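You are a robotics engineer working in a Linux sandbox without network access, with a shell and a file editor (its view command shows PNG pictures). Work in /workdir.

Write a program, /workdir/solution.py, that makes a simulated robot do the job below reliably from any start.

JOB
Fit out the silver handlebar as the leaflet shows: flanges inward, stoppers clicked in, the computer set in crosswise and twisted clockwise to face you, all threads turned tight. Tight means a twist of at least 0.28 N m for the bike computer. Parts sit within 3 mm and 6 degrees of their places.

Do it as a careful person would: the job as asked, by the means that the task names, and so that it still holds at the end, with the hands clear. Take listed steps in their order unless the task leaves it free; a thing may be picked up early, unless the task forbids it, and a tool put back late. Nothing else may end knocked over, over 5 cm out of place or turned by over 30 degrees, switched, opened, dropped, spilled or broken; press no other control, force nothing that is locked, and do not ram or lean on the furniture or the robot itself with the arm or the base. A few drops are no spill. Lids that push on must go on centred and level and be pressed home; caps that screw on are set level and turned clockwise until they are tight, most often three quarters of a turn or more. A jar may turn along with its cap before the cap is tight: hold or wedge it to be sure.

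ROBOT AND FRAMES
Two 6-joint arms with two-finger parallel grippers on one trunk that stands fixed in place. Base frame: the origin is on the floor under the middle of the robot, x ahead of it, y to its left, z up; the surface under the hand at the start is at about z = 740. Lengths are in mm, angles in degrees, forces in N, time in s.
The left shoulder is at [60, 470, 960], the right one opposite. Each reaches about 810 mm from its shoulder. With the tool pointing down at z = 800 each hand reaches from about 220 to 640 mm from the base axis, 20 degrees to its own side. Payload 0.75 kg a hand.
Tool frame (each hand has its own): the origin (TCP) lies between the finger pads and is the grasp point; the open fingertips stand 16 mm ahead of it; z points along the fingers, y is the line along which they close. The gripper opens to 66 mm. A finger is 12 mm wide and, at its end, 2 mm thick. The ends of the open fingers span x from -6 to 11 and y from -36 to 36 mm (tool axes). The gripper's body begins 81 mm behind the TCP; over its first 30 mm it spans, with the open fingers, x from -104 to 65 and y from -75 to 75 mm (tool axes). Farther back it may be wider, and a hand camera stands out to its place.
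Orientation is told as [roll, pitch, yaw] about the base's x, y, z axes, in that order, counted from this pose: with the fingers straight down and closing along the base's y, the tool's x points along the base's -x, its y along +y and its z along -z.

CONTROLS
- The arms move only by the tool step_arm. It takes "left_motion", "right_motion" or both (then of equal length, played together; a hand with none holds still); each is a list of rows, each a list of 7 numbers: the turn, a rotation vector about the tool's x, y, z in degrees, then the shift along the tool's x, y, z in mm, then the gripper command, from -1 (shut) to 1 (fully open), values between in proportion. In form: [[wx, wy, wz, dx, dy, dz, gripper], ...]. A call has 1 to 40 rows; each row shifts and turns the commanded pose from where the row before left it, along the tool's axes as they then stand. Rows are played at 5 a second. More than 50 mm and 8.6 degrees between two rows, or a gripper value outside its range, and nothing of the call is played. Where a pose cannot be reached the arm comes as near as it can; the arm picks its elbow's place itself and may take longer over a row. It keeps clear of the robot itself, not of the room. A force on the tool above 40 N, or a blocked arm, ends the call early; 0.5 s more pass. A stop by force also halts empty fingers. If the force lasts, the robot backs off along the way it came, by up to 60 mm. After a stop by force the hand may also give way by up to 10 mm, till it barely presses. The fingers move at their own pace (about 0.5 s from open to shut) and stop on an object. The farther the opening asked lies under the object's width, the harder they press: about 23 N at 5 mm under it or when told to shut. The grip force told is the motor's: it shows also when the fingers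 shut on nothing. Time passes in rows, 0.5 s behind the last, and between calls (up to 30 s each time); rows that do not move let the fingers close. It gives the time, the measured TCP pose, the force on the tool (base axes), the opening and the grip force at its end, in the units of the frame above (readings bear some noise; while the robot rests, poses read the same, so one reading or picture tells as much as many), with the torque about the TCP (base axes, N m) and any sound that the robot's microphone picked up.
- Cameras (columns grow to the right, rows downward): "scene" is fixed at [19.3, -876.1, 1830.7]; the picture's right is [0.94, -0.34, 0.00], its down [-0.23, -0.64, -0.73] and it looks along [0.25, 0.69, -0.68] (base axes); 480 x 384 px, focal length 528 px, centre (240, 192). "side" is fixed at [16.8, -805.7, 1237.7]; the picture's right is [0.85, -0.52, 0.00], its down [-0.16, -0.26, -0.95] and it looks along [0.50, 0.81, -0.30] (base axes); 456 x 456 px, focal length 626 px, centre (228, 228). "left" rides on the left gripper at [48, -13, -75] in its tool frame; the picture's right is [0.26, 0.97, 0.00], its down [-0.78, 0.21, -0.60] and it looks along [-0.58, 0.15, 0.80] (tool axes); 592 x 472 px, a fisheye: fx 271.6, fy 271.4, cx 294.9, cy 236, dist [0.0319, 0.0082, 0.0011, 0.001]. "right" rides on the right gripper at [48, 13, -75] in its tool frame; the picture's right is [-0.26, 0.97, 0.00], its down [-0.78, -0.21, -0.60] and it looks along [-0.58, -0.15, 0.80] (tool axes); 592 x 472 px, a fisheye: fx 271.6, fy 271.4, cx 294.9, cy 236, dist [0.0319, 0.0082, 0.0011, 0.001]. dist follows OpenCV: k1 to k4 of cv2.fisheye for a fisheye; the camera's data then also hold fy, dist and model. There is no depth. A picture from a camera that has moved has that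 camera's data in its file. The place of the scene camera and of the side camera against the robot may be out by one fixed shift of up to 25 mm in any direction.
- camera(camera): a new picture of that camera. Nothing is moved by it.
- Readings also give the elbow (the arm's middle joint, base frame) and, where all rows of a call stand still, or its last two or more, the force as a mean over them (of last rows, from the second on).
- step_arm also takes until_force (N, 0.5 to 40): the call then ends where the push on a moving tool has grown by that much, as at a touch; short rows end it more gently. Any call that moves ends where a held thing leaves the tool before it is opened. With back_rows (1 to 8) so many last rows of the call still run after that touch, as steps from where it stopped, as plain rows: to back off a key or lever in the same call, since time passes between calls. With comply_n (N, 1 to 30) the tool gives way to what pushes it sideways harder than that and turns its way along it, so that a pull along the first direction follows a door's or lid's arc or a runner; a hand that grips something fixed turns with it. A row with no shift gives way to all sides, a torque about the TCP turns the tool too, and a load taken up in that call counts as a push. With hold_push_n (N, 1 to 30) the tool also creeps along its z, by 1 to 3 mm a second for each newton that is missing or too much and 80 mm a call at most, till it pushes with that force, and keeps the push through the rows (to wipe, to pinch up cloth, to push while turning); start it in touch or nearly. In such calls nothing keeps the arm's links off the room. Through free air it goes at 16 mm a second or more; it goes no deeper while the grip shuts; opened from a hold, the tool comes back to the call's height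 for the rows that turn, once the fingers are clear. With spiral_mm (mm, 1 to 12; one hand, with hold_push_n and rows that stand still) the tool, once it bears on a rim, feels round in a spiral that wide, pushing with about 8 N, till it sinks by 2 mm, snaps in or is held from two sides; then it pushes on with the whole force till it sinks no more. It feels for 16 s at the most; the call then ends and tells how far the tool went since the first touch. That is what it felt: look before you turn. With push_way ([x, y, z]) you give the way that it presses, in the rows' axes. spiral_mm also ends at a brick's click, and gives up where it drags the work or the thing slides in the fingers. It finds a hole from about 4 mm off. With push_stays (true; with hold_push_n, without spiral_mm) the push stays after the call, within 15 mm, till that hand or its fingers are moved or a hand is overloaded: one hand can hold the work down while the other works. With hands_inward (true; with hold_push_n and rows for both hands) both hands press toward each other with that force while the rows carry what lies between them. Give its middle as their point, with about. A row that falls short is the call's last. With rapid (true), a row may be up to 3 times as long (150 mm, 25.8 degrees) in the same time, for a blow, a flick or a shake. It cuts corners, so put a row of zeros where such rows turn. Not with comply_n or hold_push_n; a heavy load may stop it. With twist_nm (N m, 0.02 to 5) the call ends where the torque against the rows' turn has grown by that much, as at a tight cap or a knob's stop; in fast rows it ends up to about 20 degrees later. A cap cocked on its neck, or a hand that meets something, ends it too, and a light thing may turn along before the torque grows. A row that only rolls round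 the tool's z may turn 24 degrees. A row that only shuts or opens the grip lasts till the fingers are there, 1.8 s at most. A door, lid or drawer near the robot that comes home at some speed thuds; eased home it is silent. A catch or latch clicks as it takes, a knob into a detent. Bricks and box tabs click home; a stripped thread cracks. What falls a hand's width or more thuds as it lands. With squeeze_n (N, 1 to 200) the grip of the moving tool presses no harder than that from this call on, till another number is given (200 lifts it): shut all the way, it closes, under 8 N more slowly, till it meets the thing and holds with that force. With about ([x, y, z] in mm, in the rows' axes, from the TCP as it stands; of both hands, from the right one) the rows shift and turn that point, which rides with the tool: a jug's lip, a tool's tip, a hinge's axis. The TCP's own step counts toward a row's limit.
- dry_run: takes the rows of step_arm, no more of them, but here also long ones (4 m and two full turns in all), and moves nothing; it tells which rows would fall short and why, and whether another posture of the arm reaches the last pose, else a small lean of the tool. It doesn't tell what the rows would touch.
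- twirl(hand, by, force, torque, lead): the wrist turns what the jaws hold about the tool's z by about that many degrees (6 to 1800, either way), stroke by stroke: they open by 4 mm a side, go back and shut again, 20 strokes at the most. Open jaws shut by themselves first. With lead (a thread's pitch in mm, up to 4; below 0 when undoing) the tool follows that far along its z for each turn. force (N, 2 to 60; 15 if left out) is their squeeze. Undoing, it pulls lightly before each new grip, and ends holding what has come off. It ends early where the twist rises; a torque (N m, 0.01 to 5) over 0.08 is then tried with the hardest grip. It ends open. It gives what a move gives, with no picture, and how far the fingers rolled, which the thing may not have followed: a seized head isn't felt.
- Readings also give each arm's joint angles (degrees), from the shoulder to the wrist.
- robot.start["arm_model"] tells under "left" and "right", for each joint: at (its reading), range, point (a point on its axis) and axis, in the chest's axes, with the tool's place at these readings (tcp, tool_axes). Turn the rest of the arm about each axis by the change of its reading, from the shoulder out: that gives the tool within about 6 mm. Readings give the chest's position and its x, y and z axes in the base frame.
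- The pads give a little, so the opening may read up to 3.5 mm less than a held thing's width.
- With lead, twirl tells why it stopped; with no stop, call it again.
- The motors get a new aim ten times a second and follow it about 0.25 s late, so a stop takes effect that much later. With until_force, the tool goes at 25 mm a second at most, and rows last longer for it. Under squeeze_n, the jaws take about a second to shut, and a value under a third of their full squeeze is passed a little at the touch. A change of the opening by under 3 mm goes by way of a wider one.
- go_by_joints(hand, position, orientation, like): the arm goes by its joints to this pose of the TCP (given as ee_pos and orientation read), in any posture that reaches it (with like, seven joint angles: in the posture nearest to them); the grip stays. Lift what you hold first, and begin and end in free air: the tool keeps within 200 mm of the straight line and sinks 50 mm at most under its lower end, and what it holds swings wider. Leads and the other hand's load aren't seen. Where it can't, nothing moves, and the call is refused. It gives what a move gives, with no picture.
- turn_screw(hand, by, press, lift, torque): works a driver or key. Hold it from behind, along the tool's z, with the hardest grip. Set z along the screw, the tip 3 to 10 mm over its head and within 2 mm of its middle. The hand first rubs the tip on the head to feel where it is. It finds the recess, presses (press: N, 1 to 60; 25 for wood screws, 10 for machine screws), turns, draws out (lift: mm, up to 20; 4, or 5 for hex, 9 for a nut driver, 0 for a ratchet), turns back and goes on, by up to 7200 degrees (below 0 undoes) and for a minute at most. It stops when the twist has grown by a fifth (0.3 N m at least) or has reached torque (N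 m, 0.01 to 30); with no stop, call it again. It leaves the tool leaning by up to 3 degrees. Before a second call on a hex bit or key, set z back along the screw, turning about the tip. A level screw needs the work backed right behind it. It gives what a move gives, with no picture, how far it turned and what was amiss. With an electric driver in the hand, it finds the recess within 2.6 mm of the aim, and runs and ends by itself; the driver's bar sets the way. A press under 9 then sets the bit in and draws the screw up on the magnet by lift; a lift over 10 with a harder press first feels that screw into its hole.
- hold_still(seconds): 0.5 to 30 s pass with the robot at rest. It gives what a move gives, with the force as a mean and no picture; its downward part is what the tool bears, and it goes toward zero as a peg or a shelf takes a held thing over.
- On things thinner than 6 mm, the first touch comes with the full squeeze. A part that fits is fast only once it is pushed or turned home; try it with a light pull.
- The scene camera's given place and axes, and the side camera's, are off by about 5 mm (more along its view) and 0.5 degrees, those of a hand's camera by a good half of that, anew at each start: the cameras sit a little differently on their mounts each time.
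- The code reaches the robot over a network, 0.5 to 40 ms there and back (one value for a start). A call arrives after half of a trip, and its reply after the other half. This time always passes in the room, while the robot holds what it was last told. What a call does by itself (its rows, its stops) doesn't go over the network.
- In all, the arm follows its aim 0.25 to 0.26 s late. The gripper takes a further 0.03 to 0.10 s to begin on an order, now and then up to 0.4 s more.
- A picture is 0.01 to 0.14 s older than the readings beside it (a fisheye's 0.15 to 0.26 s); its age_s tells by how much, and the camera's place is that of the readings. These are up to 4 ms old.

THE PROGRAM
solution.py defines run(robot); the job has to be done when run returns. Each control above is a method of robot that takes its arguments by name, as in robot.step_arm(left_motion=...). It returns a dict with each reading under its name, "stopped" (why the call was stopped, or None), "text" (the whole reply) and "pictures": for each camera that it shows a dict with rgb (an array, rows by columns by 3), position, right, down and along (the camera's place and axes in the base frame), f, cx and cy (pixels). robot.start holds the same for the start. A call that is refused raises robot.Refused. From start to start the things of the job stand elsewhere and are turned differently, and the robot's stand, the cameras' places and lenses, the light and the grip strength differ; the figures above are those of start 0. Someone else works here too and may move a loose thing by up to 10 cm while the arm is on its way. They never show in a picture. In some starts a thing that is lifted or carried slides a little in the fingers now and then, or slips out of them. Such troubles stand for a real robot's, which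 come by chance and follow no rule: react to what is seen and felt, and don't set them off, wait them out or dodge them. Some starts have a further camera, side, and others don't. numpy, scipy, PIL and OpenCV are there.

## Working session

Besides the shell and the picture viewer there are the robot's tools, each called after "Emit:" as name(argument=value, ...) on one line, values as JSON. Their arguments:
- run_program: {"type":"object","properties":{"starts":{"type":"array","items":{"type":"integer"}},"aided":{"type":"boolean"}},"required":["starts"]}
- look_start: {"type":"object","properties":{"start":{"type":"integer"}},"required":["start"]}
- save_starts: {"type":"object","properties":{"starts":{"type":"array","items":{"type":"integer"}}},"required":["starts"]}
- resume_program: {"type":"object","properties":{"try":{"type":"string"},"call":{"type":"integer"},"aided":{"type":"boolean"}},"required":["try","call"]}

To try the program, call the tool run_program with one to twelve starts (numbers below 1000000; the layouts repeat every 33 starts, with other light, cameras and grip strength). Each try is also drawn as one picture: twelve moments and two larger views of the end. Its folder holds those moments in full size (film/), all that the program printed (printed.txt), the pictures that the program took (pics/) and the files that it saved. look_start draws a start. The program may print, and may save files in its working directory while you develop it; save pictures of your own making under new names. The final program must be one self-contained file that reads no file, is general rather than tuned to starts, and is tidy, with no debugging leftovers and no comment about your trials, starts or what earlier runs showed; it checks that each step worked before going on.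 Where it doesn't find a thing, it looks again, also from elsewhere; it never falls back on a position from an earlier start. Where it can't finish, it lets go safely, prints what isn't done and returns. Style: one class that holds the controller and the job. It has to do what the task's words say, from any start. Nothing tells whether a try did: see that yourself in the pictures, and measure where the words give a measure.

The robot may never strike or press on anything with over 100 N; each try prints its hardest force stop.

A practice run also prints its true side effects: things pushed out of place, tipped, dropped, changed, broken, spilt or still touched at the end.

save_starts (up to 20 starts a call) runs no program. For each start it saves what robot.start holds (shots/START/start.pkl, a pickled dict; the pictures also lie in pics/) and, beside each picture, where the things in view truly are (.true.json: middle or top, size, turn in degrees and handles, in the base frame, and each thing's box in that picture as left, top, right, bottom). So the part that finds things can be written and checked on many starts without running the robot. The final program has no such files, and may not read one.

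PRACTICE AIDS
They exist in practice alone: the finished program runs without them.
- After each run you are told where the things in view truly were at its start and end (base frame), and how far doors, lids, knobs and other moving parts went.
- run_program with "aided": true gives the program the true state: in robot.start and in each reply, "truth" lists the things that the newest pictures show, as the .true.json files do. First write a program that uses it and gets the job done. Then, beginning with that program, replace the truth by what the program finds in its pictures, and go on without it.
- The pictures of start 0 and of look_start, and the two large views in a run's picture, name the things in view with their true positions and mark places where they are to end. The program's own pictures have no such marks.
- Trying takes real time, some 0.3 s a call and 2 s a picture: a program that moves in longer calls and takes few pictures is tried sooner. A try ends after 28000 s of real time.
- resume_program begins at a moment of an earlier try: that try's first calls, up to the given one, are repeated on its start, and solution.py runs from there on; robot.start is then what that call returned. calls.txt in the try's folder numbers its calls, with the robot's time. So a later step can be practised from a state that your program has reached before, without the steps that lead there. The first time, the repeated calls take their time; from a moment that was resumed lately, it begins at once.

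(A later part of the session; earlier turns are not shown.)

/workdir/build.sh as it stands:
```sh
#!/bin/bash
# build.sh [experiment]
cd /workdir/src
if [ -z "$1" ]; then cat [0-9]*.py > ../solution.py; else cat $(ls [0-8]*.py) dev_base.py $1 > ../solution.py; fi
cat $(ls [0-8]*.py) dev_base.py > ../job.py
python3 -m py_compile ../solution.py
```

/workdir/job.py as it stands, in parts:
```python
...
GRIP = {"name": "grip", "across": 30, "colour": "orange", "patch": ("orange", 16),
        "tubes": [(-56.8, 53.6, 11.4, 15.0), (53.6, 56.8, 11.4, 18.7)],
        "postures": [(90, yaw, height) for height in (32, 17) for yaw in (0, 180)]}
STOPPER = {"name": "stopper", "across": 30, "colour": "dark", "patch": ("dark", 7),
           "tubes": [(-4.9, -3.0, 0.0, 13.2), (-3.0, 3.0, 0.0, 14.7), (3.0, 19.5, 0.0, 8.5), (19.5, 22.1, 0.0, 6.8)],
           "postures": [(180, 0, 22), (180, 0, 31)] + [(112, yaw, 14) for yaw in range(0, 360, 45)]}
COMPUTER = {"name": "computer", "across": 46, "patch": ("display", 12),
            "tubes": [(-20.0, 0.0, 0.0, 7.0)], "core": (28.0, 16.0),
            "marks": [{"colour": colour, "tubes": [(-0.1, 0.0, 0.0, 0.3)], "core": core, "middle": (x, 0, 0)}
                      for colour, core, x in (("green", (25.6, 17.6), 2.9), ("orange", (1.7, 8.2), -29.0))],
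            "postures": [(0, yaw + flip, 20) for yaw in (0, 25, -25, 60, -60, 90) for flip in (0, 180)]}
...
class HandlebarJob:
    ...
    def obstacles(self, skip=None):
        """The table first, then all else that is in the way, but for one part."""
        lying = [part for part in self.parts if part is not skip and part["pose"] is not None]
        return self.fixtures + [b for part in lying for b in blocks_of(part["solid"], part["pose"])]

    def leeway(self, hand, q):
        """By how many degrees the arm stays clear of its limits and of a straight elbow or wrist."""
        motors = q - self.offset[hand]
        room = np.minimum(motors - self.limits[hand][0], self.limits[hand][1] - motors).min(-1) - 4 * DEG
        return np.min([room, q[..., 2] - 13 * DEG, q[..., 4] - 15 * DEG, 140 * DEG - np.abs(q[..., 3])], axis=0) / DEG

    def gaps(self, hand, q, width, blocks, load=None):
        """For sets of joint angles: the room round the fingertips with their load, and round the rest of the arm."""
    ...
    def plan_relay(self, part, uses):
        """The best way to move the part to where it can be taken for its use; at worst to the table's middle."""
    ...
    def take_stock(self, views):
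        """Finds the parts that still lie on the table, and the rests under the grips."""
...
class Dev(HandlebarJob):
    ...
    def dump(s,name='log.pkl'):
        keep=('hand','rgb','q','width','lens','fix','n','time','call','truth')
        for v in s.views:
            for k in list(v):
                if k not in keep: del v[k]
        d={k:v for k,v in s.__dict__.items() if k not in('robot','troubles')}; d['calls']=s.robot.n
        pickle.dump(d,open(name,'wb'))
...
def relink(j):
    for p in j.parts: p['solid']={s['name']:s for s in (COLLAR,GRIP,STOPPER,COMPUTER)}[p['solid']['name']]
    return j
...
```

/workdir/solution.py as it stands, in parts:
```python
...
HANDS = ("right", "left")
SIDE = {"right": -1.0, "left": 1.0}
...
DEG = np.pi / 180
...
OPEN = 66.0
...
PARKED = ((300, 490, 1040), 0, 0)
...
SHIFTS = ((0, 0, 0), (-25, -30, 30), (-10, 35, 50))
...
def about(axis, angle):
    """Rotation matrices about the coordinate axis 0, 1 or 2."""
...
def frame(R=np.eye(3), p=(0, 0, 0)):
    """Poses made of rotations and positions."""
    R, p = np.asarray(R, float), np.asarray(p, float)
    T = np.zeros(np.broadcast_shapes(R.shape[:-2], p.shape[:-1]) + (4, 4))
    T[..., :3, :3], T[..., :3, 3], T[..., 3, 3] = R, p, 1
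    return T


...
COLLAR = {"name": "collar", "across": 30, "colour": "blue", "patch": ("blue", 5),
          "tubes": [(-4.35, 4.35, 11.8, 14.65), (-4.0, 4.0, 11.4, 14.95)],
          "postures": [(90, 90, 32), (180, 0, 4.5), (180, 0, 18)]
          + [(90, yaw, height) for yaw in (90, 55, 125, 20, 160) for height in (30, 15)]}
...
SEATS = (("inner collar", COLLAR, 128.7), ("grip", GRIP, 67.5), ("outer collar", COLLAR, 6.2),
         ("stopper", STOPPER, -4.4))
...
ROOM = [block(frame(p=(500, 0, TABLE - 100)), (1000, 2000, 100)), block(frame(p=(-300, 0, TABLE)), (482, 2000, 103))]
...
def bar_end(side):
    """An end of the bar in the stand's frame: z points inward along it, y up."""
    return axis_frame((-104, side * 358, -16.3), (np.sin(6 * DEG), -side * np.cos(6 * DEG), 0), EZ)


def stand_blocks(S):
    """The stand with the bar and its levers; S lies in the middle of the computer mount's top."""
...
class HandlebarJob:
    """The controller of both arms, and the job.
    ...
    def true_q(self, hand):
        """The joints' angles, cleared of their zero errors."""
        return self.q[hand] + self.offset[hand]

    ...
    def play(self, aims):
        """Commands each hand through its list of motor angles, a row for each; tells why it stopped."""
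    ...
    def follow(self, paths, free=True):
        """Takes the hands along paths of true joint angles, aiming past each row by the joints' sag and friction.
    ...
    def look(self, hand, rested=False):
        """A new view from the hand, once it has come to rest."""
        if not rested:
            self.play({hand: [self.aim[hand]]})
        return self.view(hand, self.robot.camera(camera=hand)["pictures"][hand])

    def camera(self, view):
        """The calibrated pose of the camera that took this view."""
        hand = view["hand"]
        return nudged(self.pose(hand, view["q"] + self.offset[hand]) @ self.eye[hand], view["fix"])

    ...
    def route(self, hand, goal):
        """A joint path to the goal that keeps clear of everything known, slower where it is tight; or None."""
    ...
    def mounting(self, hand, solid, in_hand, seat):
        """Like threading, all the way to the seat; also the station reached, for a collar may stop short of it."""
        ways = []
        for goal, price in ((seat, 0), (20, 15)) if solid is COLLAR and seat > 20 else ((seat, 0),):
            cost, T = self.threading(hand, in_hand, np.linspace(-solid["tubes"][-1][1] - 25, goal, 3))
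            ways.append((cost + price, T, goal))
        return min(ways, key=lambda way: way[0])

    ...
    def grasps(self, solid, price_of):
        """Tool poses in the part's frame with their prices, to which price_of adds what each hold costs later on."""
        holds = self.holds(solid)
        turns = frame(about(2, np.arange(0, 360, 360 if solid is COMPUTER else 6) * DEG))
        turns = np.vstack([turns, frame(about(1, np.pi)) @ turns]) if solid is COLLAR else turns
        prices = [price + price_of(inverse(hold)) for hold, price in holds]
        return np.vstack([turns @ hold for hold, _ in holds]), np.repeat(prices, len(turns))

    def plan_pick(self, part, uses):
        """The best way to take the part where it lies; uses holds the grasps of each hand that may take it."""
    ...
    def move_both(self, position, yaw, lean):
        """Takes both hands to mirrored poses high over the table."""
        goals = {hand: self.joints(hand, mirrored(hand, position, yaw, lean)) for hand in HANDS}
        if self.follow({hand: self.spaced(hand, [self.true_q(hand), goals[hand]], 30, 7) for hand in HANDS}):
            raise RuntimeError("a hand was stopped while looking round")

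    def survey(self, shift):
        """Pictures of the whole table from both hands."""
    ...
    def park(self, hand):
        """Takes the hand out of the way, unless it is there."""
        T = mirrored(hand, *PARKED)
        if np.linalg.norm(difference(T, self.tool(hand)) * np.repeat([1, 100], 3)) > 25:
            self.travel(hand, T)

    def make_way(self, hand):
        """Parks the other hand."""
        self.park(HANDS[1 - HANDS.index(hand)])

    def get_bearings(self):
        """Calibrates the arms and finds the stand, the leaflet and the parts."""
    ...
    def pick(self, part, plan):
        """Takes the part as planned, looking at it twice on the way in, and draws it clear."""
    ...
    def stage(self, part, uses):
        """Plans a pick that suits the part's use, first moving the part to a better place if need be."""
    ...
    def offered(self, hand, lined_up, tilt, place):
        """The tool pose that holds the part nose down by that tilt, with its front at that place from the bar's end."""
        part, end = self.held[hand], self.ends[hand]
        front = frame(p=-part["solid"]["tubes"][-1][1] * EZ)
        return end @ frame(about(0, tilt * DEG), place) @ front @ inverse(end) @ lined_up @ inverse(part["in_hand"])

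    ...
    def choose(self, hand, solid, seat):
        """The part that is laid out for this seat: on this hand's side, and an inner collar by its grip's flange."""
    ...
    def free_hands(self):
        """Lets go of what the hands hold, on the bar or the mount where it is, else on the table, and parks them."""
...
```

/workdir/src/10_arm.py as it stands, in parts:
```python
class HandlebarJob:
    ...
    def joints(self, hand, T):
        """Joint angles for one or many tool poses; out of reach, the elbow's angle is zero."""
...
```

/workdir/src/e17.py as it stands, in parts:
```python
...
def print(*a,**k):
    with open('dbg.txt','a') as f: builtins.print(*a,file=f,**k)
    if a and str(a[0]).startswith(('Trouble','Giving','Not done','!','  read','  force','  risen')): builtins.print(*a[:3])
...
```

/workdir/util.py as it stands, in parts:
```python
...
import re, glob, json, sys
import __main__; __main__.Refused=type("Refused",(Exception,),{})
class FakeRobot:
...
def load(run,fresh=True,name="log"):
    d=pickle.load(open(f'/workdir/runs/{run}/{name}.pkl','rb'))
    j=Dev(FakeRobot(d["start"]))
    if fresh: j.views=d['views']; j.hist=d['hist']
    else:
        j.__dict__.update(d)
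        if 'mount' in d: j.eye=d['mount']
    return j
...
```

View /workdir/view/slip_330000.png

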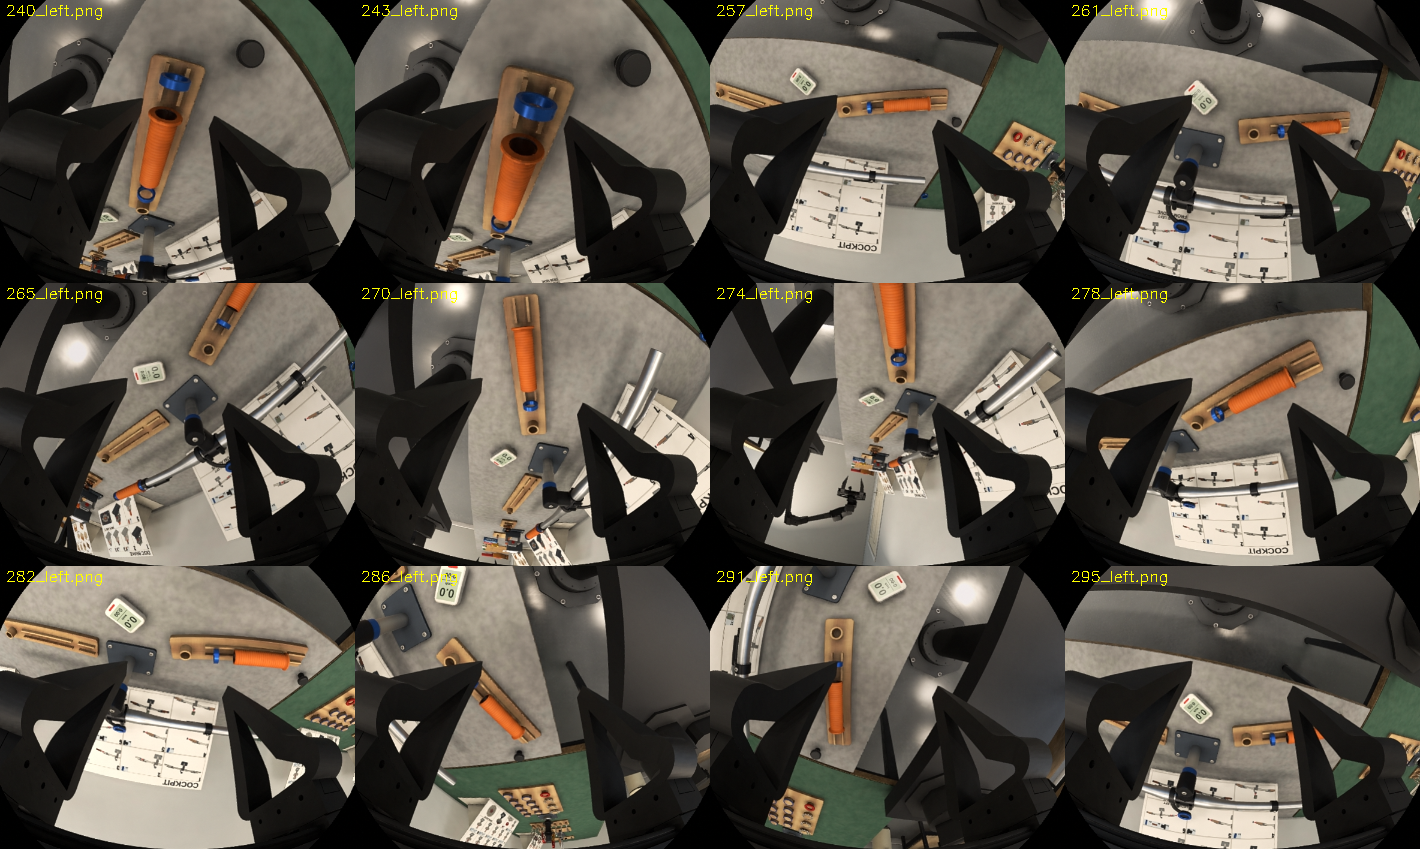

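```bash
cd /workdir && cat src/dev_base.py | head -70; cat src/45_survey.py; cat src/70_job.py | sed -n 25,60p; cat ed.py; cat src/e17.py | head -40; ls shots | tr '\n' ' '
```

```text
import pickle, time, os
np.set_printoptions(precision=2,suppress=True,linewidth=200)
class Counted:
    def __init__(s,robot,n=0): s.r=robot; s.n=n; s.start=robot.start; s.Refused=getattr(robot,'Refused',Exception)
    def __getattr__(s,name):
        f=getattr(s.r,name)
        def g(**k):
            s.n+=1; r=f(**k)
            if 'truth' in r: s.truth=r['truth']
            return r
        return g
class Dev(HandlebarJob):
    def __init__(s,robot):
        s.hist=[]; s.views=[]; s.t0=time.time()
        super().__init__(Counted(robot)); s.start={k:v for k,v in robot.start.items()}
    def take(s,reply):
        super().take(reply)
        s.hist.append(({k:v for k,v in reply.items() if k not in('pictures','truth')},{h:s.aim[h].copy() for h in HANDS},{h:s.q[h].copy() for h in HANDS}))
        if reply['stopped']: print('  STOPPED',s.robot.n,reply['stopped'][:150])
    def look(s,hand,rested=False):
        v=super().look(hand,rested); v['n']=len(s.views); v['time']=s.reply['time_s']; v['call']=s.robot.n; v['truth']=s.robot.__dict__.get('truth'); s.views.append(dict(v,fix=v['fix'])); return v
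    def calibrate(s,views):
        r=super().calibrate(views)
        for v in views: s.views[v['n']]['fix']=v['fix']
        return r
    def dump(s,name='log.pkl'):
        keep=('hand','rgb','q','width','lens','fix','n','time','call','truth')
        for v in s.views:
            for k in list(v):
                if k not in keep: del v[k]
        d={k:v for k,v in s.__dict__.items() if k not in('robot','troubles')}; d['calls']=s.robot.n
        pickle.dump(d,open(name,'wb'))
    def mark(s,name):
        V=s.views; s.views=[]; s.dump(name+'.pkl'); s.views=V; print('MARK',name,'call',s.robot.n,'t',s.reply['time_s'])
    @classmethod
    def resume(c,robot,path):
        s=c.__new__(c); s.__dict__.update(pickle.load(open('/workdir/runs/'+path+'.pkl','rb'))); s.robot=Counted(robot,s.calls); s.troubles=(RuntimeError,)
        if 'sag' in s.__dict__:
            del s.sag; s.anchored={}
            for h in HANDS: s.anchor(h)
        return s
    def note(s,solid,middle,T,share): s.__dict__.setdefault('notes',[]).append((solid['name'],middle,T,share))
    def tell(s,h,tag,T=None):
        print(' ',tag,'#%d'%s.robot.n,s.tool(h)[:3,3] if T is None else difference(s.tool(h),T)*np.repeat([1,1/DEG],3),'F',s.reply[h+'_force'],'w',s.reply[h+'_width'])
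    def say(s,h,tag='',ref=None):
        r=s.reply; T=s.tool(h); t=r['text']; snd=[l for l in t.split('\n') if 'sound' in l or 'heard' in l]
        print(tag,'#%d'%s.robot.n,T[:3,3] if ref is None else difference(inverse(ref[0])@T,inverse(ref[0])@ref[1])*np.repeat([1,1/DEG],3),'F',np.array(r[h+'_force']) if ref is None else np.array(r[h+'_force'])@ref[0][:3,:3],'w',r[h+'_width'],*snd)
def relink(j):
    for p in j.parts: p['solid']={s['name']:s for s in (COLLAR,GRIP,STOPPER,COMPUTER)}[p['solid']['name']]
    return j
def tr(j,name):
    t=[t for t in j.views[-1]['truth'] or [] if t['name']==name]; return (t[0]['centre'],t[0]['yaw'],t[0]['tilt']) if t else None

    # ------------------------------------------------------------------ surveying the table

    def move_both(self, position, yaw, lean):
        """Takes both hands to mirrored poses high over the table."""
        goals = {hand: self.joints(hand, mirrored(hand, position, yaw, lean)) for hand in HANDS}
        if self.follow({hand: self.spaced(hand, [self.true_q(hand), goals[hand]], 30, 7) for hand in HANDS}):
            raise RuntimeError("a hand was stopped while looking round")

    def survey(self, shift):
        """Pictures of the whole table from both hands."""
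        self.opening = dict.fromkeys(HANDS, OPEN)
        views = []
        for position, yaw, lean in SURVEY:
            self.move_both(np.add(position, shift), yaw, lean)
            self.play({hand: [self.aim[hand]] for hand in HANDS})
            views += [self.look(hand, rested=True) for hand in HANDS]
        self.move_both(*PARKED)
        return views

    def park(self, hand):
        """Takes the hand out of the way, unless it is there."""
        T = mirrored(hand, *PARKED)
        if np.linalg.norm(difference(T, self.tool(hand)) * np.repeat([1, 100], 3)) > 25:
            self.travel(hand, T)

    def make_way(self, hand):
        """Parks the other hand."""
        self.park(HANDS[1 - HANDS.index(hand)])

    def get_bearings(self):
        """Calibrates the arms and finds the stand, the leaflet and the parts."""
        views, given = [], dict(self.eye)
        for shift in SHIFTS:
            views = views[-20:] + self.survey(shift)
            self.eye = dict(given)
            agreeing, points = self.calibrate(views)
            if agreeing > 100 and self.locate_stand(views):
                break
        else:
            raise RuntimeError("the handlebar was not found")
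        neighbours = [block(self.stand @ frame(p=(0, side * (off + 400), -140)), (600, 400, height))
                      for side in (-1, 1) for off, height in ((520, 55), (640, 200))]
        self.sockets = dict.fromkeys(HANDS, self.stand)
        self.fixed = ROOM + self.stand_blocks + [self.locate_leaflet(points)] + neighbours
        self.take_stock(views)

    def take_stock(self, views):
        """Finds the parts that still lie on the table, and the rests under the grips."""
        x, y = self.stand[:2, 3]
        low, high = (x - 385, y - 540, TABLE + 8), (x + 20, y + 540, TABLE + 42)
        self.parts = [part for part in self.parts if "seat" in part]
        for solid, count in ((GRIP, 2), (COLLAR, 4), (STOPPER, 2), (COMPUTER, 1)):
            count -= sum(part["solid"] is solid for part in self.parts)
            if count:
                self.parts += [{"solid": solid, "pose": T} for T in self.find(solid, views, low, high, count)]
        for part in self.parts:
            if part["solid"] is GRIP and 26 < part["pose"][2, 3] - TABLE < 40:
                T = axis_frame(part["pose"][:3, 3], part["pose"][:3, 2] * (1, 1, 0), EZ)
                self.rests = [old for old in self.rests if np.linalg.norm(old[:3, 3] - T[:3, 3]) > 150] + [T]
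        for rest in self.rests:
            for part in (part for part in self.parts if part["solid"] is COLLAR):
                local = inverse(rest) @ part["pose"]
                if np.hypot(*local[:2, 3]) < 5 and abs(local[2, 2]) > 0.98:
                    part["pose"] = rest @ frame(p=local[2, 3] * EZ)
        self.fixtures = self.fixed + [b for T in self.rests for b in rest_blocks(T)]
        self.slide(hand, drawn_up(self.tool(hand), 50))

    def persist(self, step, *arguments):
        """Carries out a step; after a mishap it looks over the table again and tries anew. Tells whether it worked."""
        for attempt in range(ATTEMPTS):
            try:
                if self.upset:
                    self.free_hands()
                    self.take_stock(self.survey(SHIFTS[attempt % len(SHIFTS)]))
                self.upset = True
                step(*arguments)
                self.upset = False
                return True
            except self.troubles as trouble:
                print(f"Trouble: {trouble}.")
        return False

    def run(self):
        """Does the job. A step that fails for good ends its own side of the bar, but not the rest."""
        chains = [[(f"the {hand} {name}", self.fit_part, hand, solid, seat) for name, solid, seat in SEATS]
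                  for hand in HANDS]
        chains.append([("the computer", self.fit_computer)])
        try:
            self.get_bearings()
            for steps in chains:
                while steps and self.persist(*steps[0][1:]):
                    print(f"Fitted {steps.pop(0)[0]}.")
                    self.mark("step%d" % (9 - sum(map(len, chains))))
            self.free_hands()
        except self.troubles as trouble:
            print(f"Giving up: {trouble}.")
        for hand in HANDS:
            if self.held[hand] is not None:
                with suppress(*self.troubles):
                    self.abandon(hand)
        if any(chains):
def sub(f,a,b):
    s=open('/workdir/src/'+f).read(); assert s.count(a)==1,(f,a,s.count(a)); open('/workdir/src/'+f,'w').write(s.replace(a,b))
def between(f,a,b,new):
    s=open('/workdir/src/'+f).read(); i=s.index(a); k=s.index(b,i+1) if b else len(s); open('/workdir/src/'+f,'w').write(s[:i]+new+s[k:])
import builtins, traceback, sys
def print(*a,**k):
    with open('dbg.txt','a') as f: builtins.print(*a,file=f,**k)
    if a and str(a[0]).startswith(('Trouble','Giving','Not done','!','  read','  force','  risen')): builtins.print(*a[:3])
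def run(robot):
    j=relink(Dev.resume(robot,'050_start112/step8')); j.hist=[]
    try:
        part=next(p for p in j.parts if p['solid'] is COMPUTER)
        j.set_in(part); j.read_computer(part); j.free_hands(); print('! again'); j.set_in(part); j.read_computer(part)
        j.turn_to(part,72); print('! turned')
        try: j.set_in(part)
        except RuntimeError as e: print('!',e); j.free_hands()
        print('! done',j.persist(j.fit_computer)); j.free_hands()
    except Exception as e: print('! CRASH',repr(e)[:150],traceback.extract_tb(e.__traceback__)[-1].name)
    finally: j.dump()
0 1 10 11 12 13 14 15 16 17 18 19 2 20 21 22 23 24 25 26 27 28 29 3 30 31 32 33 34 35 4 5 6 60 61 62 63 64 65 66 67 68 69 7 70 71 72 73 74 75 76 77 78 79 8 80 81 82 83 84 85 86 87 88 89 9 90 91 92 93 94 95 96 97 98 99 
```

```bash
cd /workdir && cat > /tmp/reach.py <<'E'
import sys, pickle, time
sys.path.insert(0,'/workdir')
from solution import *
class R: 
    Refused=type("Refused",(Exception,),{})
    start=pickle.load(open('/workdir/shots/0/start.pkl','rb'))
j=HandlebarJob(R())
print('links',j.links,'shoulder',j.shoulder); print(np.round(j.limits['left']/DEG))
j.stand=frame(p=(670,85,871)); j.ends={h:j.stand@bar_end(SIDE[h]) for h in HANDS}
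j.stand_blocks=stand_blocks(j.stand); j.fixed=j.fixtures=ROOM+j.stand_blocks
for name,R0,z in (('flat',about(1,np.pi),744.5),('edge-x',about(1,np.pi/2),755),('edge-y',about(0,np.pi/2),755)):
    out=[]
    for x in (700,740,760,770,780,790,800,810):
        part={'solid':COLLAR,'pose':frame(R0,(x,565,z))}; j.parts=[part]
        p=j.plan_pick(part,{'left':j.grasps(COLLAR,lambda h:0)})
        out.append((x,round(float(p['cost']),1), round(float(np.degrees(np.arcsin(-(part['pose']@p['grasp'])[2,2]))))))
    print(name,out)
E
python3 /tmp/reach.py
```

```text
links [305.90132396 299.96128083 199.74008111] shoulder {'right': array([  60. , -470.1,  960. ]), 'left': array([ 60. , 469.9, 960. ])}
[[-175.  -93.   -9. -175. -105. -175.]
 [ 175.   81.  167.  175.  126.  175.]]
flat [(700, 16.5, 60), (740, 19.2, 45), (760, 20.4, 45), (770, inf, -45), (780, inf, -45), (790, inf, -45), (800, inf, -45), (810, inf, -45)]
edge-x [(700, 2.6, 62), (740, 9.1, 45), (760, 9.2, 45), (770, 10.7, 45), (780, inf, 0), (790, inf, 0), (800, inf, 0), (810, inf, 0)]
edge-y [(700, 8.1, 72), (740, 15.1, 60), (760, inf, 45), (770, inf, 45), (780, inf, 45), (790, inf, 45), (800, inf, 45), (810, inf, 45)]
```

```bash
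cd /workdir && cat >> /tmp/reach.py <<'E'
print()
for x in (760,770,790):
    part={'solid':COLLAR,'pose':frame(about(1,np.pi),(x,565,744.5))}; j.parts=[part]
    g,pr=j.grasps(COLLAR,lambda h:0); T=part['pose']@g
    inc=np.degrees(np.arcsin(-T[:,2,2])); q=j.joints('left',T); lee=j.leeway('left',q)
    ok=(inc>15)&(lee>0)
    shut,body=j.gaps('left',q[ok],28,np.array(j.obstacles(part)))
    print(x,'reachable',ok.sum(),'incs',np.unique(np.round(inc[ok])),'clear',((shut>-1)&(body>2)).sum())
    for k in np.argsort(-np.minimum(shut+1,body-2))[:4]: print('  inc',round(inc[ok][k]),'q',np.round(q[ok][k]/DEG),'tips',shut[k].round(1),'body',body[k].round(1),'tcp',T[ok][k][:3,3].round())
E
python3 /tmp/reach.py | tail -16
```

```text
[[-175.  -93.   -9. -175. -105. -175.]
 [ 175.   81.  167.  175.  126.  175.]]
flat [(700, 16.5, 60), (740, 19.2, 45), (760, 20.4, 45), (770, inf, -45), (780, inf, -45), (790, inf, -45), (800, inf, -45), (810, inf, -45)]
edge-x [(700, 2.6, 62), (740, 9.1, 45), (760, 9.2, 45), (770, 10.7, 45), (780, inf, 0), (790, inf, 0), (800, inf, 0), (810, inf, 0)]
edge-y [(700, 8.1, 72), (740, 15.1, 60), (760, inf, 45), (770, inf, 45), (780, inf, 45), (790, inf, 45), (800, inf, 45), (810, inf, 45)]

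760 reachable 51 incs [28. 45.] clear 6
  inc 45 q [ 8. 75. 44. -5. 17.  7.] tips 0.1 body 18.4 tcp [754. 564. 757.]
  inc 45 q [  5.  75.  42.  27.  20. -35.] tips 0.1 body 18.4 tcp [754. 563. 757.]
  inc 45 q [ 11.  76.  41. -33.  23.  43.] tips 0.1 body 18.4 tcp [754. 566. 757.]
  inc 45 q [ 10.  75.  43. -22.  19.  28.] tips 0.1 body 18.4 tcp [754. 565. 757.]
770 reachable 3 incs [28. 45.] clear 0
  inc 45 q [  6.  77.  40.  13.  18. 164.] tips -1.5 body 5.1 tcp [759. 563. 750.]
  inc 28 q [   4.   76.   51.  126.   15. -133.] tips -0.4 body -8.1 tcp [761. 562. 754.]
  inc 28 q [  12.   77.   50. -115.   18.  125.] tips -0.4 body -8.1 tcp [761. 566. 754.]
790 reachable 0 incs [] clear 0
```

```bash
cd /workdir && cp solution.py final_v1.py && cp -r src src_bak7 && cat > src/e18.py <<'E'
import builtins, traceback, sys
def print(*a,**k):
    with open('dbg.txt','a') as f: builtins.print(*a,file=f,**k)
    if a and str(a[0]).startswith('!'): builtins.print(*a[:3])
FAR=[((450,380,990),0,30),((470,500,980),10,30),((430,540,1000),45,15)]
def run(robot):
    j=Dev(robot); rng=np.random.default_rng(int(abs(robot.start['left_ee_pos'][0])*1000)); j.drops=[]
    plain=robot.step_arm; state={}
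    def step_arm(**k):
        j.robot.n+=1
        if 'row' in state:
            for r in k[state['hand']+'_motion']:
                if state['row']<=0: r[6]=state['grip']
                state['row']-=1
        return plain(**k)
    j.robot.step_arm=step_arm
    try:
        j.get_bearings(); slow=rng.random()<.5
        for hand in HANDS:
            for name,solid,seat in SEATS:
                slow=not slow if name!='grip' else slow
                try:
                    j.make_way(hand); part=j.choose(hand,solid,seat)
                    grasps=j.grasps(solid,lambda in_hand: j.mounting(hand,solid,in_hand,seat)[0])
                    j.pick(part,j.stage(part,{hand:grasps}))
                    cost,T,_=j.mounting(hand,solid,part['in_hand'],seat)
                    path=j.route(hand,j.joints(hand,j.offered(hand,T@part['in_hand'],10,np.array([0,2.5,-22.]))))
                    path=np.vstack([j.true_q(hand),path])
                    if slow:
                        at=np.linspace(0,len(path)-1,int(2.3*len(path))); path=np.stack([np.interp(at,np.arange(len(path)),a) for a in path.T],-1)
                    k=int(rng.uniform(.15,.85)*len(path)); path=path[:k+4]; P=j.pose(hand,path)@part['in_hand']
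                    k=min(k,len(P)-2); v=(P[k+1,:3,3]-P[k,:3,3])*5
                    state.update(row=k,hand=hand,grip=2*(solid['across']+8)/OPEN-1)
                    j.follow({hand:path[1:]}); state.clear(); j.held[hand]=None; j.parts=[p for p in j.parts if p is not part]; j.opening[hand]=OPEN
                    j.park(hand); j.robot.hold_still(seconds=4); r=j.robot.camera(camera='scene')
                    j.drops.append((hand,name,slow,P[k],v,r['truth'])); print('drop',hand,name,slow,P[k,:3,3],v)
                except j.troubles as e:
                    state.clear(); print('!',name,str(e)[:60]); j.free_hands()
        j.first=len(j.views); j.survey(SHIFTS[0])
        for pose in FAR:
            j.move_both(*pose); j.play({h:[j.aim[h]] for h in HANDS}); [j.look(h,True) for h in HANDS]
        j.move_both(*PARKED); j.last=j.robot.camera(camera='scene')['truth']
    except Exception as e: print('! CRASH',repr(e)[:150],traceback.extract_tb(e.__traceback__)[-1].name)
    finally: j.dump()
E
./build.sh e18.py && echo built
```

```text
built
```

Emit:
run_program(starts=[10,11,12,13,14,15], aided=true)

```text
start 10: the program ran to its end; ended at 116 s after 71 calls; force stops 0; side effects: none; picture: runs/062_start10/film.png
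truly, at the start (base frame, mm): lock collar middle [372.0, 380.0, 772.0], turned -165.0 degrees; lock collar middle [426.0, 200.0, 772.0], turned 17.0 degrees; flanged grip middle [399.0, 290.0, 772.0], turned 12.0 degrees; lock collar middle [336.0, -123.0, 772.0], turned -177.0 degrees; lock collar middle [348.0, -311.0, 772.0], turned 4.0 degrees; flanged grip middle [342.0, -217.0, 772.0], turned -1.0 degrees; bar end stopper middle [426.0, 59.0, 753.0], turned -125.0 degrees; bar end stopper middle [420.0, -213.0, 753.0], turned 149.0 degrees; bike computer middle [300.0, -3.0, 750.0], turned 61.0 degrees; right grip rest middle [344.0, -254.0, 756.0], turned -86.0 degrees; left grip rest middle [410.0, 254.0, 756.0], turned -73.0 degrees; handlebar leaflet middle [679.0, 42.0, 873.0], turned -88.0 degrees
truly, at the end (base frame, mm): lock collar middle [372.0, 380.0, 772.0], turned -165.0 degrees; lock collar middle [426.0, 200.0, 772.0], turned 17.0 degrees; flanged grip middle [399.0, 290.0, 772.0], turned 12.0 degrees; lock collar middle [575.0, -539.0, 755.0], turned -74.0 degrees; lock collar middle [348.0, -311.0, 772.0], turned -171.0 degrees; flanged grip middle [439.0, -215.0, 757.0], turned 2.0 degrees; bar end stopper middle [426.0, 59.0, 753.0], turned -125.0 degrees; bar end stopper middle [469.0, -208.0, 753.0], turned 148.0 degrees; bike computer middle [300.0, -3.0, 750.0], turned 61.0 degrees; finned pad middle [400.0, -561.0, 771.0], turned -90.0 degrees; finned pad middle [400.0, -613.0, 771.0], turned -90.0 degrees; pad board middle [400.0, -585.0, 752.0], turned -90.0 degrees; cassette lockring middle [298.0, 672.0, 765.0], turned -90.0 degrees; sprocket spacer middle [380.0, 692.0, 767.0], turned -90.0 degrees; right grip rest middle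 [345.0, -254.0, 756.0], turned -86.0 degrees; eleven tooth sprocket middle [298.0, 757.0, 766.0], turned -90.0 degrees
! grip the grip slipped out of the right hand
! CRASH TypeError("'NoneType' object is not subscriptable") <lambda>

start 11: the program ran to its end; ended at 337 s after 214 calls; force stops 0; side effects: none; picture: runs/062_start11/film.png
truly, at the start (base frame, mm): lock collar middle [406.0, 225.0, 772.0], turned 171.0 degrees; lock collar middle [380.0, 39.0, 772.0], turned -8.0 degrees; flanged grip middle [393.0, 131.0, 772.0], turned -12.0 degrees; lock collar middle [440.0, -219.0, 772.0], turned -175.0 degrees; lock collar middle [462.0, -406.0, 772.0], turned 7.0 degrees; flanged grip middle [451.0, -313.0, 772.0], turned 2.0 degrees; bar end stopper middle [464.0, 304.0, 753.0], turned 92.0 degrees; bar end stopper middle [354.0, -349.0, 753.0], turned 9.0 degrees; bike computer middle [367.0, -123.0, 750.0], turned -35.0 degrees; left grip rest middle [388.0, 95.0, 756.0], turned -98.0 degrees; right grip rest middle [456.0, -350.0, 756.0], turned -83.0 degrees
truly, at the end (base frame, mm): lock collar middle [492.0, 213.0, 744.0], turned -156.0 degrees; lock collar middle [520.0, 212.0, 749.0], turned 52.0 degrees; flanged grip middle [550.0, 294.0, 757.0], turned -39.0 degrees; lock collar middle [552.0, -360.0, 744.0], turned -93.0 degrees; lock collar middle [457.0, -441.0, 761.0], turned 24.0 degrees; flanged grip middle [651.0, -461.0, 757.0], turned 168.0 degrees; bar end stopper middle [514.0, 352.0, 752.0], turned 50.0 degrees; bar end stopper middle [387.0, -435.0, 753.0], turned 8.0 degrees; bike computer middle [367.0, -123.0, 750.0], turned -35.0 degrees; cassette lockring middle [398.0, 572.0, 765.0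], turned -90.0 degrees; eleven tooth sprocket middle [398.0, 657.0, 766.0], turned -90.0 degrees; sprocket spacer middle [480.0, 592.0, 767.0], turned -90.0 degrees; right grip rest middle [455.0, -350.0, 756.0], turned -83.0 degrees; sprocket spacer middle [480.0, 664.0, 767.0], turned -90.0 degrees; finned pad middle [500.0, -661.0, 771.0], turned -90.0 degrees; sprocket spacer middle [550.0, 556.0, 767.0], turned -90.0 degrees
! stopper the stopper is not where it was

start 12: the program ran to its end; ended at 311 s after 208 calls; force stops 0; side effects: none; picture: runs/062_start12/film.png
truly, at the start (base frame, mm): lock collar middle [457.0, 339.0, 772.0], turned -168.0 degrees; lock collar middle [499.0, 156.0, 772.0], turned 13.0 degrees; flanged grip middle [478.0, 247.0, 772.0], turned 8.0 degrees; lock collar middle [396.0, -120.0, 772.0], turned -173.0 degrees; lock collar middle [423.0, -306.0, 772.0], turned 8.0 degrees; flanged grip middle [410.0, -214.0, 772.0], turned 4.0 degrees; bar end stopper middle [383.0, 53.0, 753.0], turned 12.0 degrees; bar end stopper middle [512.0, -294.0, 753.0], turned -84.0 degrees; bike computer middle [405.0, -43.0, 750.0], turned -169.0 degrees; left grip rest middle [486.0, 211.0, 756.0], turned -77.0 degrees; right grip rest middle [415.0, -251.0, 756.0], turned -82.0 degrees; handlebar leaflet middle [721.0, -152.0, 873.0], turned -90.0 degrees
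truly, at the end (base frame, mm): lock collar middle [514.0, 301.0, 744.0], turned 48.0 degrees; lock collar middle [618.0, 226.0, 755.0], turned 165.0 degrees; flanged grip middle [634.0, 289.0, 757.0], turned 155.0 degrees; lock collar middle [372.0, -583.0, 755.0], turned -171.0 degrees; lock collar middle [585.0, -504.0, 744.0], turned -146.0 degrees; flanged grip middle [590.0, -293.0, 757.0], turned 166.0 degrees; bar end stopper middle [29.0, 180.0, 58.0], turned 163.0 degrees; bar end stopper middle [611.0, -322.0, 754.0], turned 27.0 degrees; bike computer middle [405.0, -43.0, 750.0], turned -169.0 degrees; cassette lockring middle [398.0, 622.0, 765.0], turned -90.0 degrees; finned pad middle [500.0, -611.0, 771.0], turned -90.0 degrees; sprocket spacer middle [480.0, 642.0, 767.0], turned -90.0 degrees; eleven tooth sprocket middle [398.0, 707.0, 766.0], turned -90.0 degrees; finned pad middle [500.0, -663.0, 771.0], turned -90.0 degrees; pad board middle [500.0, -635.0, 752.0], turned -90.0 degrees; sprocket spacer middle [550.0, 606.0, 767.0], turned -90.0 degrees
! stopper the stopper is not where it was

start 13: the program ran to its end; ended at 350 s after 222 calls; force stops 0; side effects: none; picture: runs/062_start13/film.png
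truly, at the start (base frame, mm): lock collar middle [271.0, 202.0, 772.0], turned -174.0 degrees; lock collar middle [295.0, 15.0, 772.0], turned 7.0 degrees; flanged grip middle [283.0, 108.0, 772.0], turned 3.0 degrees; lock collar middle [345.0, -232.0, 772.0], turned 175.0 degrees; lock collar middle [334.0, -419.0, 772.0], turned -4.0 degrees; flanged grip middle [340.0, -326.0, 772.0], turned -8.0 degrees; bar end stopper middle [428.0, 297.0, 753.0], turned 151.0 degrees; bar end stopper middle [275.0, -159.0, 753.0], turned -27.0 degrees; bike computer middle [446.0, -284.0, 750.0], turned 22.0 degrees; left grip rest middle [288.0, 71.0, 756.0], turned -83.0 degrees; right grip rest middle [337.0, -363.0, 756.0], turned -94.0 degrees
truly, at the end (base frame, mm): lock collar middle [408.0, 278.0, 744.0], turned -122.0 degrees; lock collar middle [393.0, 233.0, 755.0], turned 61.0 degrees; flanged grip middle [368.0, 203.0, 757.0], turned 110.0 degrees; lock collar middle [381.0, -438.0, 744.0], turned -39.0 degrees; lock collar middle [376.0, -480.0, 744.0], turned 134.0 degrees; flanged grip middle [391.0, -365.0, 757.0], turned 178.0 degrees; bar end stopper middle [384.0, 356.0, 752.0], turned -138.0 degrees; bar end stopper middle [390.0, -213.0, 752.0], turned 13.0 degrees; bike computer middle [446.0, -282.0, 750.0], turned 22.0 degrees; cassette lockring middle [298.0, 572.0, 765.0], turned -90.0 degrees; sprocket spacer middle [380.0, 592.0, 767.0], turned -90.0 degrees; sprocket spacer middle [450.0, 556.0, 767.0], turned -90.0 degrees; right grip rest middle [337.0, -363.0, 756.0], turned -94.0 degrees; finned pad middle [400.0, -661.0, 771.0], turned -90.0 degrees; sprocket spacer middle [380.0, 664.0, 767.0], turned -90.0 degrees; sprocket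 spacer middle [450.0, 628.0, 767.0], turned -90.0 degrees

start 14: the program ran to its end; ended at 358 s after 222 calls; force stops 0; side effects: none; picture: runs/062_start14/film.png
truly, at the start (base frame, mm): lock collar middle [478.0, 454.0, 772.0], turned 177.0 degrees; lock collar middle [471.0, 266.0, 772.0], turned -2.0 degrees; flanged grip middle [475.0, 359.0, 772.0], turned -7.0 degrees; lock collar middle [311.0, -17.0, 772.0], turned -164.0 degrees; lock collar middle [368.0, -196.0, 772.0], turned 18.0 degrees; flanged grip middle [340.0, -107.0, 772.0], turned 13.0 degrees; bar end stopper middle [335.0, 211.0, 753.0], turned 103.0 degrees; bar end stopper middle [347.0, -294.0, 753.0], turned -82.0 degrees; bike computer middle [487.0, -149.0, 750.0], turned 19.0 degrees; right grip rest middle [351.0, -142.0, 756.0], turned -72.0 degrees; handlebar leaflet middle [710.0, -84.0, 873.0], turned -87.0 degrees; left grip rest middle [474.0, 322.0, 756.0], turned -92.0 degrees
truly, at the end (base frame, mm): lock collar middle [605.0, 983.0, 755.0], turned -89.0 degrees; lock collar middle [469.0, 299.0, 764.0], turned -62.0 degrees; flanged grip middle [438.0, 617.0, 757.0], turned 90.0 degrees; lock collar middle [482.0, -388.0, 744.0], turned 72.0 degrees; lock collar middle [448.0, -335.0, 744.0], turned -43.0 degrees; flanged grip middle [309.0, -424.0, 757.0], turned -152.0 degrees; bar end stopper middle [391.0, 292.0, 753.0], turned 8.0 degrees; bar end stopper middle [409.0, -393.0, 753.0], turned 166.0 degrees; bike computer middle [487.0, -149.0, 750.0], turned 19.0 degrees; finned pad middle [450.0, -511.0, 771.0], turned -90.0 degrees; finned pad middle [450.0, -563.0, 771.0], turned -90.0 degrees; pad board middle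 [450.0, -535.0, 752.0], turned -90.0 degrees; cassette lockring middle [348.0, 722.0, 765.0], turned -90.0 degrees; left grip rest middle [476.0, 323.0, 756.0], turned -92.0 degrees; sprocket spacer middle [430.0, 742.0, 767.0], turned -90.0 degrees; sprocket spacer middle [500.0, 706.0, 767.0], turned -90.0 degrees

start 15: the program ran to its end; ended at 299 s after 191 calls; force stops 0; side effects: hb outer right on the floor; picture: runs/062_start15/film.png
truly, at the start (base frame, mm): lock collar middle [339.0, 396.0, 772.0], turned -169.0 degrees; lock collar middle [378.0, 212.0, 772.0], turned 12.0 degrees; flanged grip middle [359.0, 304.0, 772.0], turned 8.0 degrees; lock collar middle [346.0, -120.0, 772.0], turned 176.0 degrees; lock collar middle [337.0, -308.0, 772.0], turned -3.0 degrees; flanged grip middle [342.0, -214.0, 772.0], turned -7.0 degrees; bar end stopper middle [288.0, -70.0, 753.0], turned -90.0 degrees; bar end stopper middle [410.0, -220.0, 753.0], turned -26.0 degrees; bike computer middle [358.0, 0.0, 750.0], turned 4.0 degrees; left grip rest middle [366.0, 268.0, 756.0], turned -78.0 degrees; right grip rest middle [340.0, -251.0, 756.0], turned -93.0 degrees
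truly, at the end (base frame, mm): lock collar middle [463.0, 409.0, 744.0], turned 174.0 degrees; lock collar middle [452.0, 323.0, 744.0], turned -149.0 degrees; flanged grip middle [409.0, 426.0, 757.0], turned -148.0 degrees; lock collar middle [569.0, -25.0, 755.0], turned 56.0 degrees; lock collar middle [40.0, -751.0, 15.0], turned 87.0 degrees; flanged grip middle [442.0, -324.0, 757.0], turned 171.0 degrees; bar end stopper middle [280.0, -151.0, 753.0], turned -89.0 degrees; bar end stopper middle [501.0, -179.0, 752.0], turned -177.0 degrees; bike computer middle [358.0, 0.0, 750.0], turned 4.0 degrees; finned pad middle [400.0, -561.0, 771.0], turned -90.0 degrees; finned pad middle [400.0, -613.0, 771.0], turned -90.0 degrees; cassette lockring middle [298.0, 672.0, 765.0], turned -90.0 degrees; pad board middle [400.0, -585.0, 752.0], turned -90.0 degrees; sprocket spacer middle [380.0, 692.0, 767.0], turned -90.0 degrees; sprocket spacer middle [450.0, 656.0, 767.0], turned -90.0 degrees; eleven tooth sprocket middle [298.0, 757.0, 766.0], turned -90.0 degrees
! stopper the stopper is not where it was
! stopper the stopper is not where it was
```

```bash
cd /workdir && cat > t48.py <<'E'
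from util import *
FakeRobot.Refused=Exception
NAMES={'lock collar':COLLAR,'flanged grip':GRIP,'bar end stopper':STOPPER,'bike computer':COMPUTER}
def things(j):
    out={}
    for L in [v['truth'] for v in j.views[j.first:]]+[j.last]:
        for t in L or []:
            if t['name'] in NAMES and not any(n==t['name'] and np.linalg.norm(np.subtract(c,t['centre']))<8 for n,c in out): out[(t['name'],tuple(t['centre']))]=t
    return list(out.values())
def ev(run):
    j=relink(load(run,False)); th=things(j); V=[dict(v) for v in j.views[j.first:]]
    j.parts=[]; t0=time.time(); j.take_stock(V[:int(os.environ.get('NV',20))]); dt=time.time()-t0; L=[f'{run} stand {j.stand[:2,3].round()} {dt:.0f}s']
    used=set()
    for t in th:
        S=NAMES[t['name']]; c=np.array(t['centre'],float); rel=(c[:2]-j.stand[:2,3]).round()
        cand=[(np.linalg.norm((p['pose'][:3,3]-c)[:2]),k) for k,p in enumerate(j.parts) if p['solid'] is S]
        d,k=min(cand,default=(999,None)); s=f"  {S['name']:8s} rel {rel} z {c[2]:.0f} tilt {t['tilt']:.0f}"
        if d<14:
            used.add(k); p=j.parts[k]; hand='left' if c[1]>j.stand[1,3] else 'right'
            if S is not COMPUTER:
                seat={'collar':6.2,'grip':67.5,'stopper':-4.4}[S['name']]
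                uses={hand:j.grasps(S,lambda h: j.mounting(hand,S,h,seat)[0])}
                a=j.plan_pick(p,uses)['cost']; b=j.plan_relay(p,uses)['cost'] if a>40 else np.nan
                s+=f' found {d:.0f} pick {a:.0f} relay {b:.0f}'+(' STUCK' if np.isinf(a) and np.isinf(b) else '')
            else: s+=' found'
        else: s+=' MISSING'
        L.append(s)
    for k,p in enumerate(j.parts):
        if k not in used: L.append(f"  FALSE {p['solid']['name']} rel {(p['pose'][:2,3]-j.stand[:2,3]).round()} z {p['pose'][2,3]:.0f}")
    return '\n'.join(L)
if __name__=='__main__':
    from multiprocessing import Pool
    with Pool(5) as P: print('\n'.join(P.map(ev,sys.argv[1:])))
E
nproc; python3 t48.py 062_start1{1,2,3,4,5} | grep -v "computer.*found"; python3 - <<'E'
from util import *
FakeRobot.Refused=Exception
from t48 import NAMES
rows=[]
for n in range(10,16):
    d=pickle.load(open(f'runs/062_start{n}/log.pkl','rb'))
    for hand,name,slow,P,v,tr in d['drops']: rows.append((n,hand[0],name[:5],int(slow),P[:3,3].round().astype(int).tolist(),int(np.linalg.norm(v[:2]))))
print(*rows,sep='; ')
E
```

```text
2
062_start11 stand [ 673. -112.] 85s
  collar   rel [-181.  325.] z 744 tilt 180 MISSING
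  collar   rel [-153.  324.] z 749 tilt 19 found 2 pick 5 relay nan
  grip     rel [-123.  406.] z 757 tilt 92 found 3 pick 4 relay nan
  collar   rel [-121. -248.] z 744 tilt 0 found 5 pick 30 relay nan
  collar   rel [-216. -329.] z 761 tilt 163 found 6 pick 21 relay nan
  grip     rel [ -22. -349.] z 757 tilt 92 found 5 pick 10 relay nan
  stopper  rel [-159.  464.] z 752 tilt 65 found 8 pick 1 relay nan
  stopper  rel [-286. -323.] z 753 tilt 0 found 5 pick 0 relay nan
062_start12 stand [673. -64.] 84s
  collar   rel [-159.  365.] z 744 tilt 0 found 4 pick 27 relay nan
  collar   rel [-55. 290.] z 755 tilt 90 found 5 pick inf relay inf STUCK
  grip     rel [-39. 353.] z 757 tilt 92 found 5 pick 13 relay nan
  collar   rel [-301. -519.] z 755 tilt 90 found 3 pick inf relay inf STUCK
  collar   rel [ -88. -440.] z 744 tilt 180 found 4 pick 24 relay nan
  grip     rel [ -83. -229.] z 757 tilt 92 found 3 pick inf relay inf STUCK
  stopper  rel [-644.  244.] z 58 tilt 68 MISSING
  stopper  rel [ -62. -258.] z 754 tilt 57 MISSING
062_start13 stand [ 567. -116.] 76s
  collar   rel [-159.  394.] z 744 tilt 180 found 3 pick 18 relay nan
  collar   rel [-174.  349.] z 755 tilt 57 MISSING
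  grip     rel [-199.  319.] z 757 tilt 92 found 3 pick 3 relay nan
  collar   rel [-186. -322.] z 744 tilt 0 MISSING
  collar   rel [-191. -364.] z 744 tilt 180 found 2 pick 51 relay 115
  grip     rel [-176. -249.] z 757 tilt 92 found 2 pick 10 relay nan
  stopper  rel [-183.  472.] z 752 tilt 66 found 5 pick 4 relay nan
  stopper  rel [-177.  -97.] z 752 tilt 68 found 7 pick 12 relay nan
062_start14 stand [616.  38.] 79s
  collar   rel [-11. 945.] z 755 tilt 90 MISSING
  collar   rel [-147.  261.] z 764 tilt 19 found 5 pick 13 relay nan
  grip     rel [-178.  579.] z 757 tilt 92 MISSING
  collar   rel [-134. -426.] z 744 tilt 180 found 2 pick 20 relay nan
  collar   rel [-168. -373.] z 744 tilt 0 found 2 pick 18 relay nan
  grip     rel [-307. -462.] z 757 tilt 92 found 2 pick 0 relay nan
  stopper  rel [-225.  254.] z 753 tilt 180 found 8 pick 0 relay nan
  stopper  rel [-207. -431.] z 753 tilt 180 found 1 pick 0 relay nan
062_start15 stand [571. -19.] 46s
  collar   rel [-108.  428.] z 744 tilt 180 found 8 pick 16 relay nan
  collar   rel [-119.  342.] z 744 tilt 180 found 7 pick inf relay inf STUCK
  grip     rel [-162.  445.] z 757 tilt 92 found 7 pick 5 relay nan
  collar   rel [-2. -6.] z 755 tilt 90 found 6 pick inf relay inf STUCK
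  collar   rel [-531. -732.] z 15 tilt 90 MISSING
  grip     rel [-129. -305.] z 757 tilt 92 found 4 pick 16 relay nan
  stopper  rel [-291. -132.] z 753 tilt 0 found 4 pick 0 relay nan
  stopper  rel [ -70. -160.] z 752 tilt 68 found 7 pick inf relay inf STUCK
(10, 'r', 'inner', 1, [385, -232, 862], 61); (11, 'r', 'inner', 0, [533, -405, 915], 43); (11, 'r', 'grip', 0, [508, -439, 882], 111); (11, 'r', 'outer', 1, [482, -424, 852], 7); (11, 'l', 'inner', 1, [528, 260, 900], 6); (11, 'l', 'grip', 1, [550, 301, 929], 9); (11, 'l', 'outer', 0, [536, 228, 911], 98); (11, 'l', 'stopp', 1, [461, 339, 790], 10); (12, 'r', 'inner', 1, [521, -301, 890], 44); (12, 'r', 'grip', 1, [461, -282, 858], 60); (12, 'r', 'outer', 0, [506, -407, 891], 99); (12, 'l', 'inner', 0, [531, 329, 870], 9); (12, 'l', 'grip', 0, [533, 369, 899], 11); (12, 'l', 'outer', 1, [504, 208, 851], 50); (12, 'l', 'stopp', 0, [454, 266, 851], 38); (13, 'r', 'inner', 0, [404, -469, 890], 80); (13, 'r', 'grip', 0, [411, -514, 904], 88); (13, 'r', 'outer', 1, [368, -437, 860], 9); (13, 'r', 'stopp', 0, [344, -243, 841], 40); (13, 'l', 'inner', 1, [381, 244, 890], 14); (13, 'l', 'grip', 1, [365, 200, 903], 18); (13, 'l', 'outer', 0, [402, 260, 922], 46); (13, 'l', 'stopp', 1, [371, 357, 790], 3); (14, 'r', 'inner', 0, [492, -336, 915], 37); (14, 'r', 'grip', 0, [487, -321, 933], 102); (14, 'r', 'outer', 1, [460, -323, 899], 41); (14, 'r', 'stopp', 0, [378, -323, 809], 53); (14, 'l', 'inner', 1, [468, 479, 855], 3); (14, 'l', 'grip', 1, [430, 440, 826], 5); (14, 'l', 'outer', 0, [464, 294, 877], 10); (14, 'l', 'stopp', 1, [462, 399, 907], 15); (15, 'r', 'inner', 1, [384, -204, 870], 58); (15, 'r', 'grip', 1, [434, -454, 903], 23); (15, 'r', 'outer', 0, [409, -384, 899], 19); (15, 'l', 'inner', 0, [418, 381, 865], 15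); (15, 'l', 'grip', 0, [401, 401, 909], 25); (15, 'l', 'outer', 1, [445, 364, 892], 22)
```

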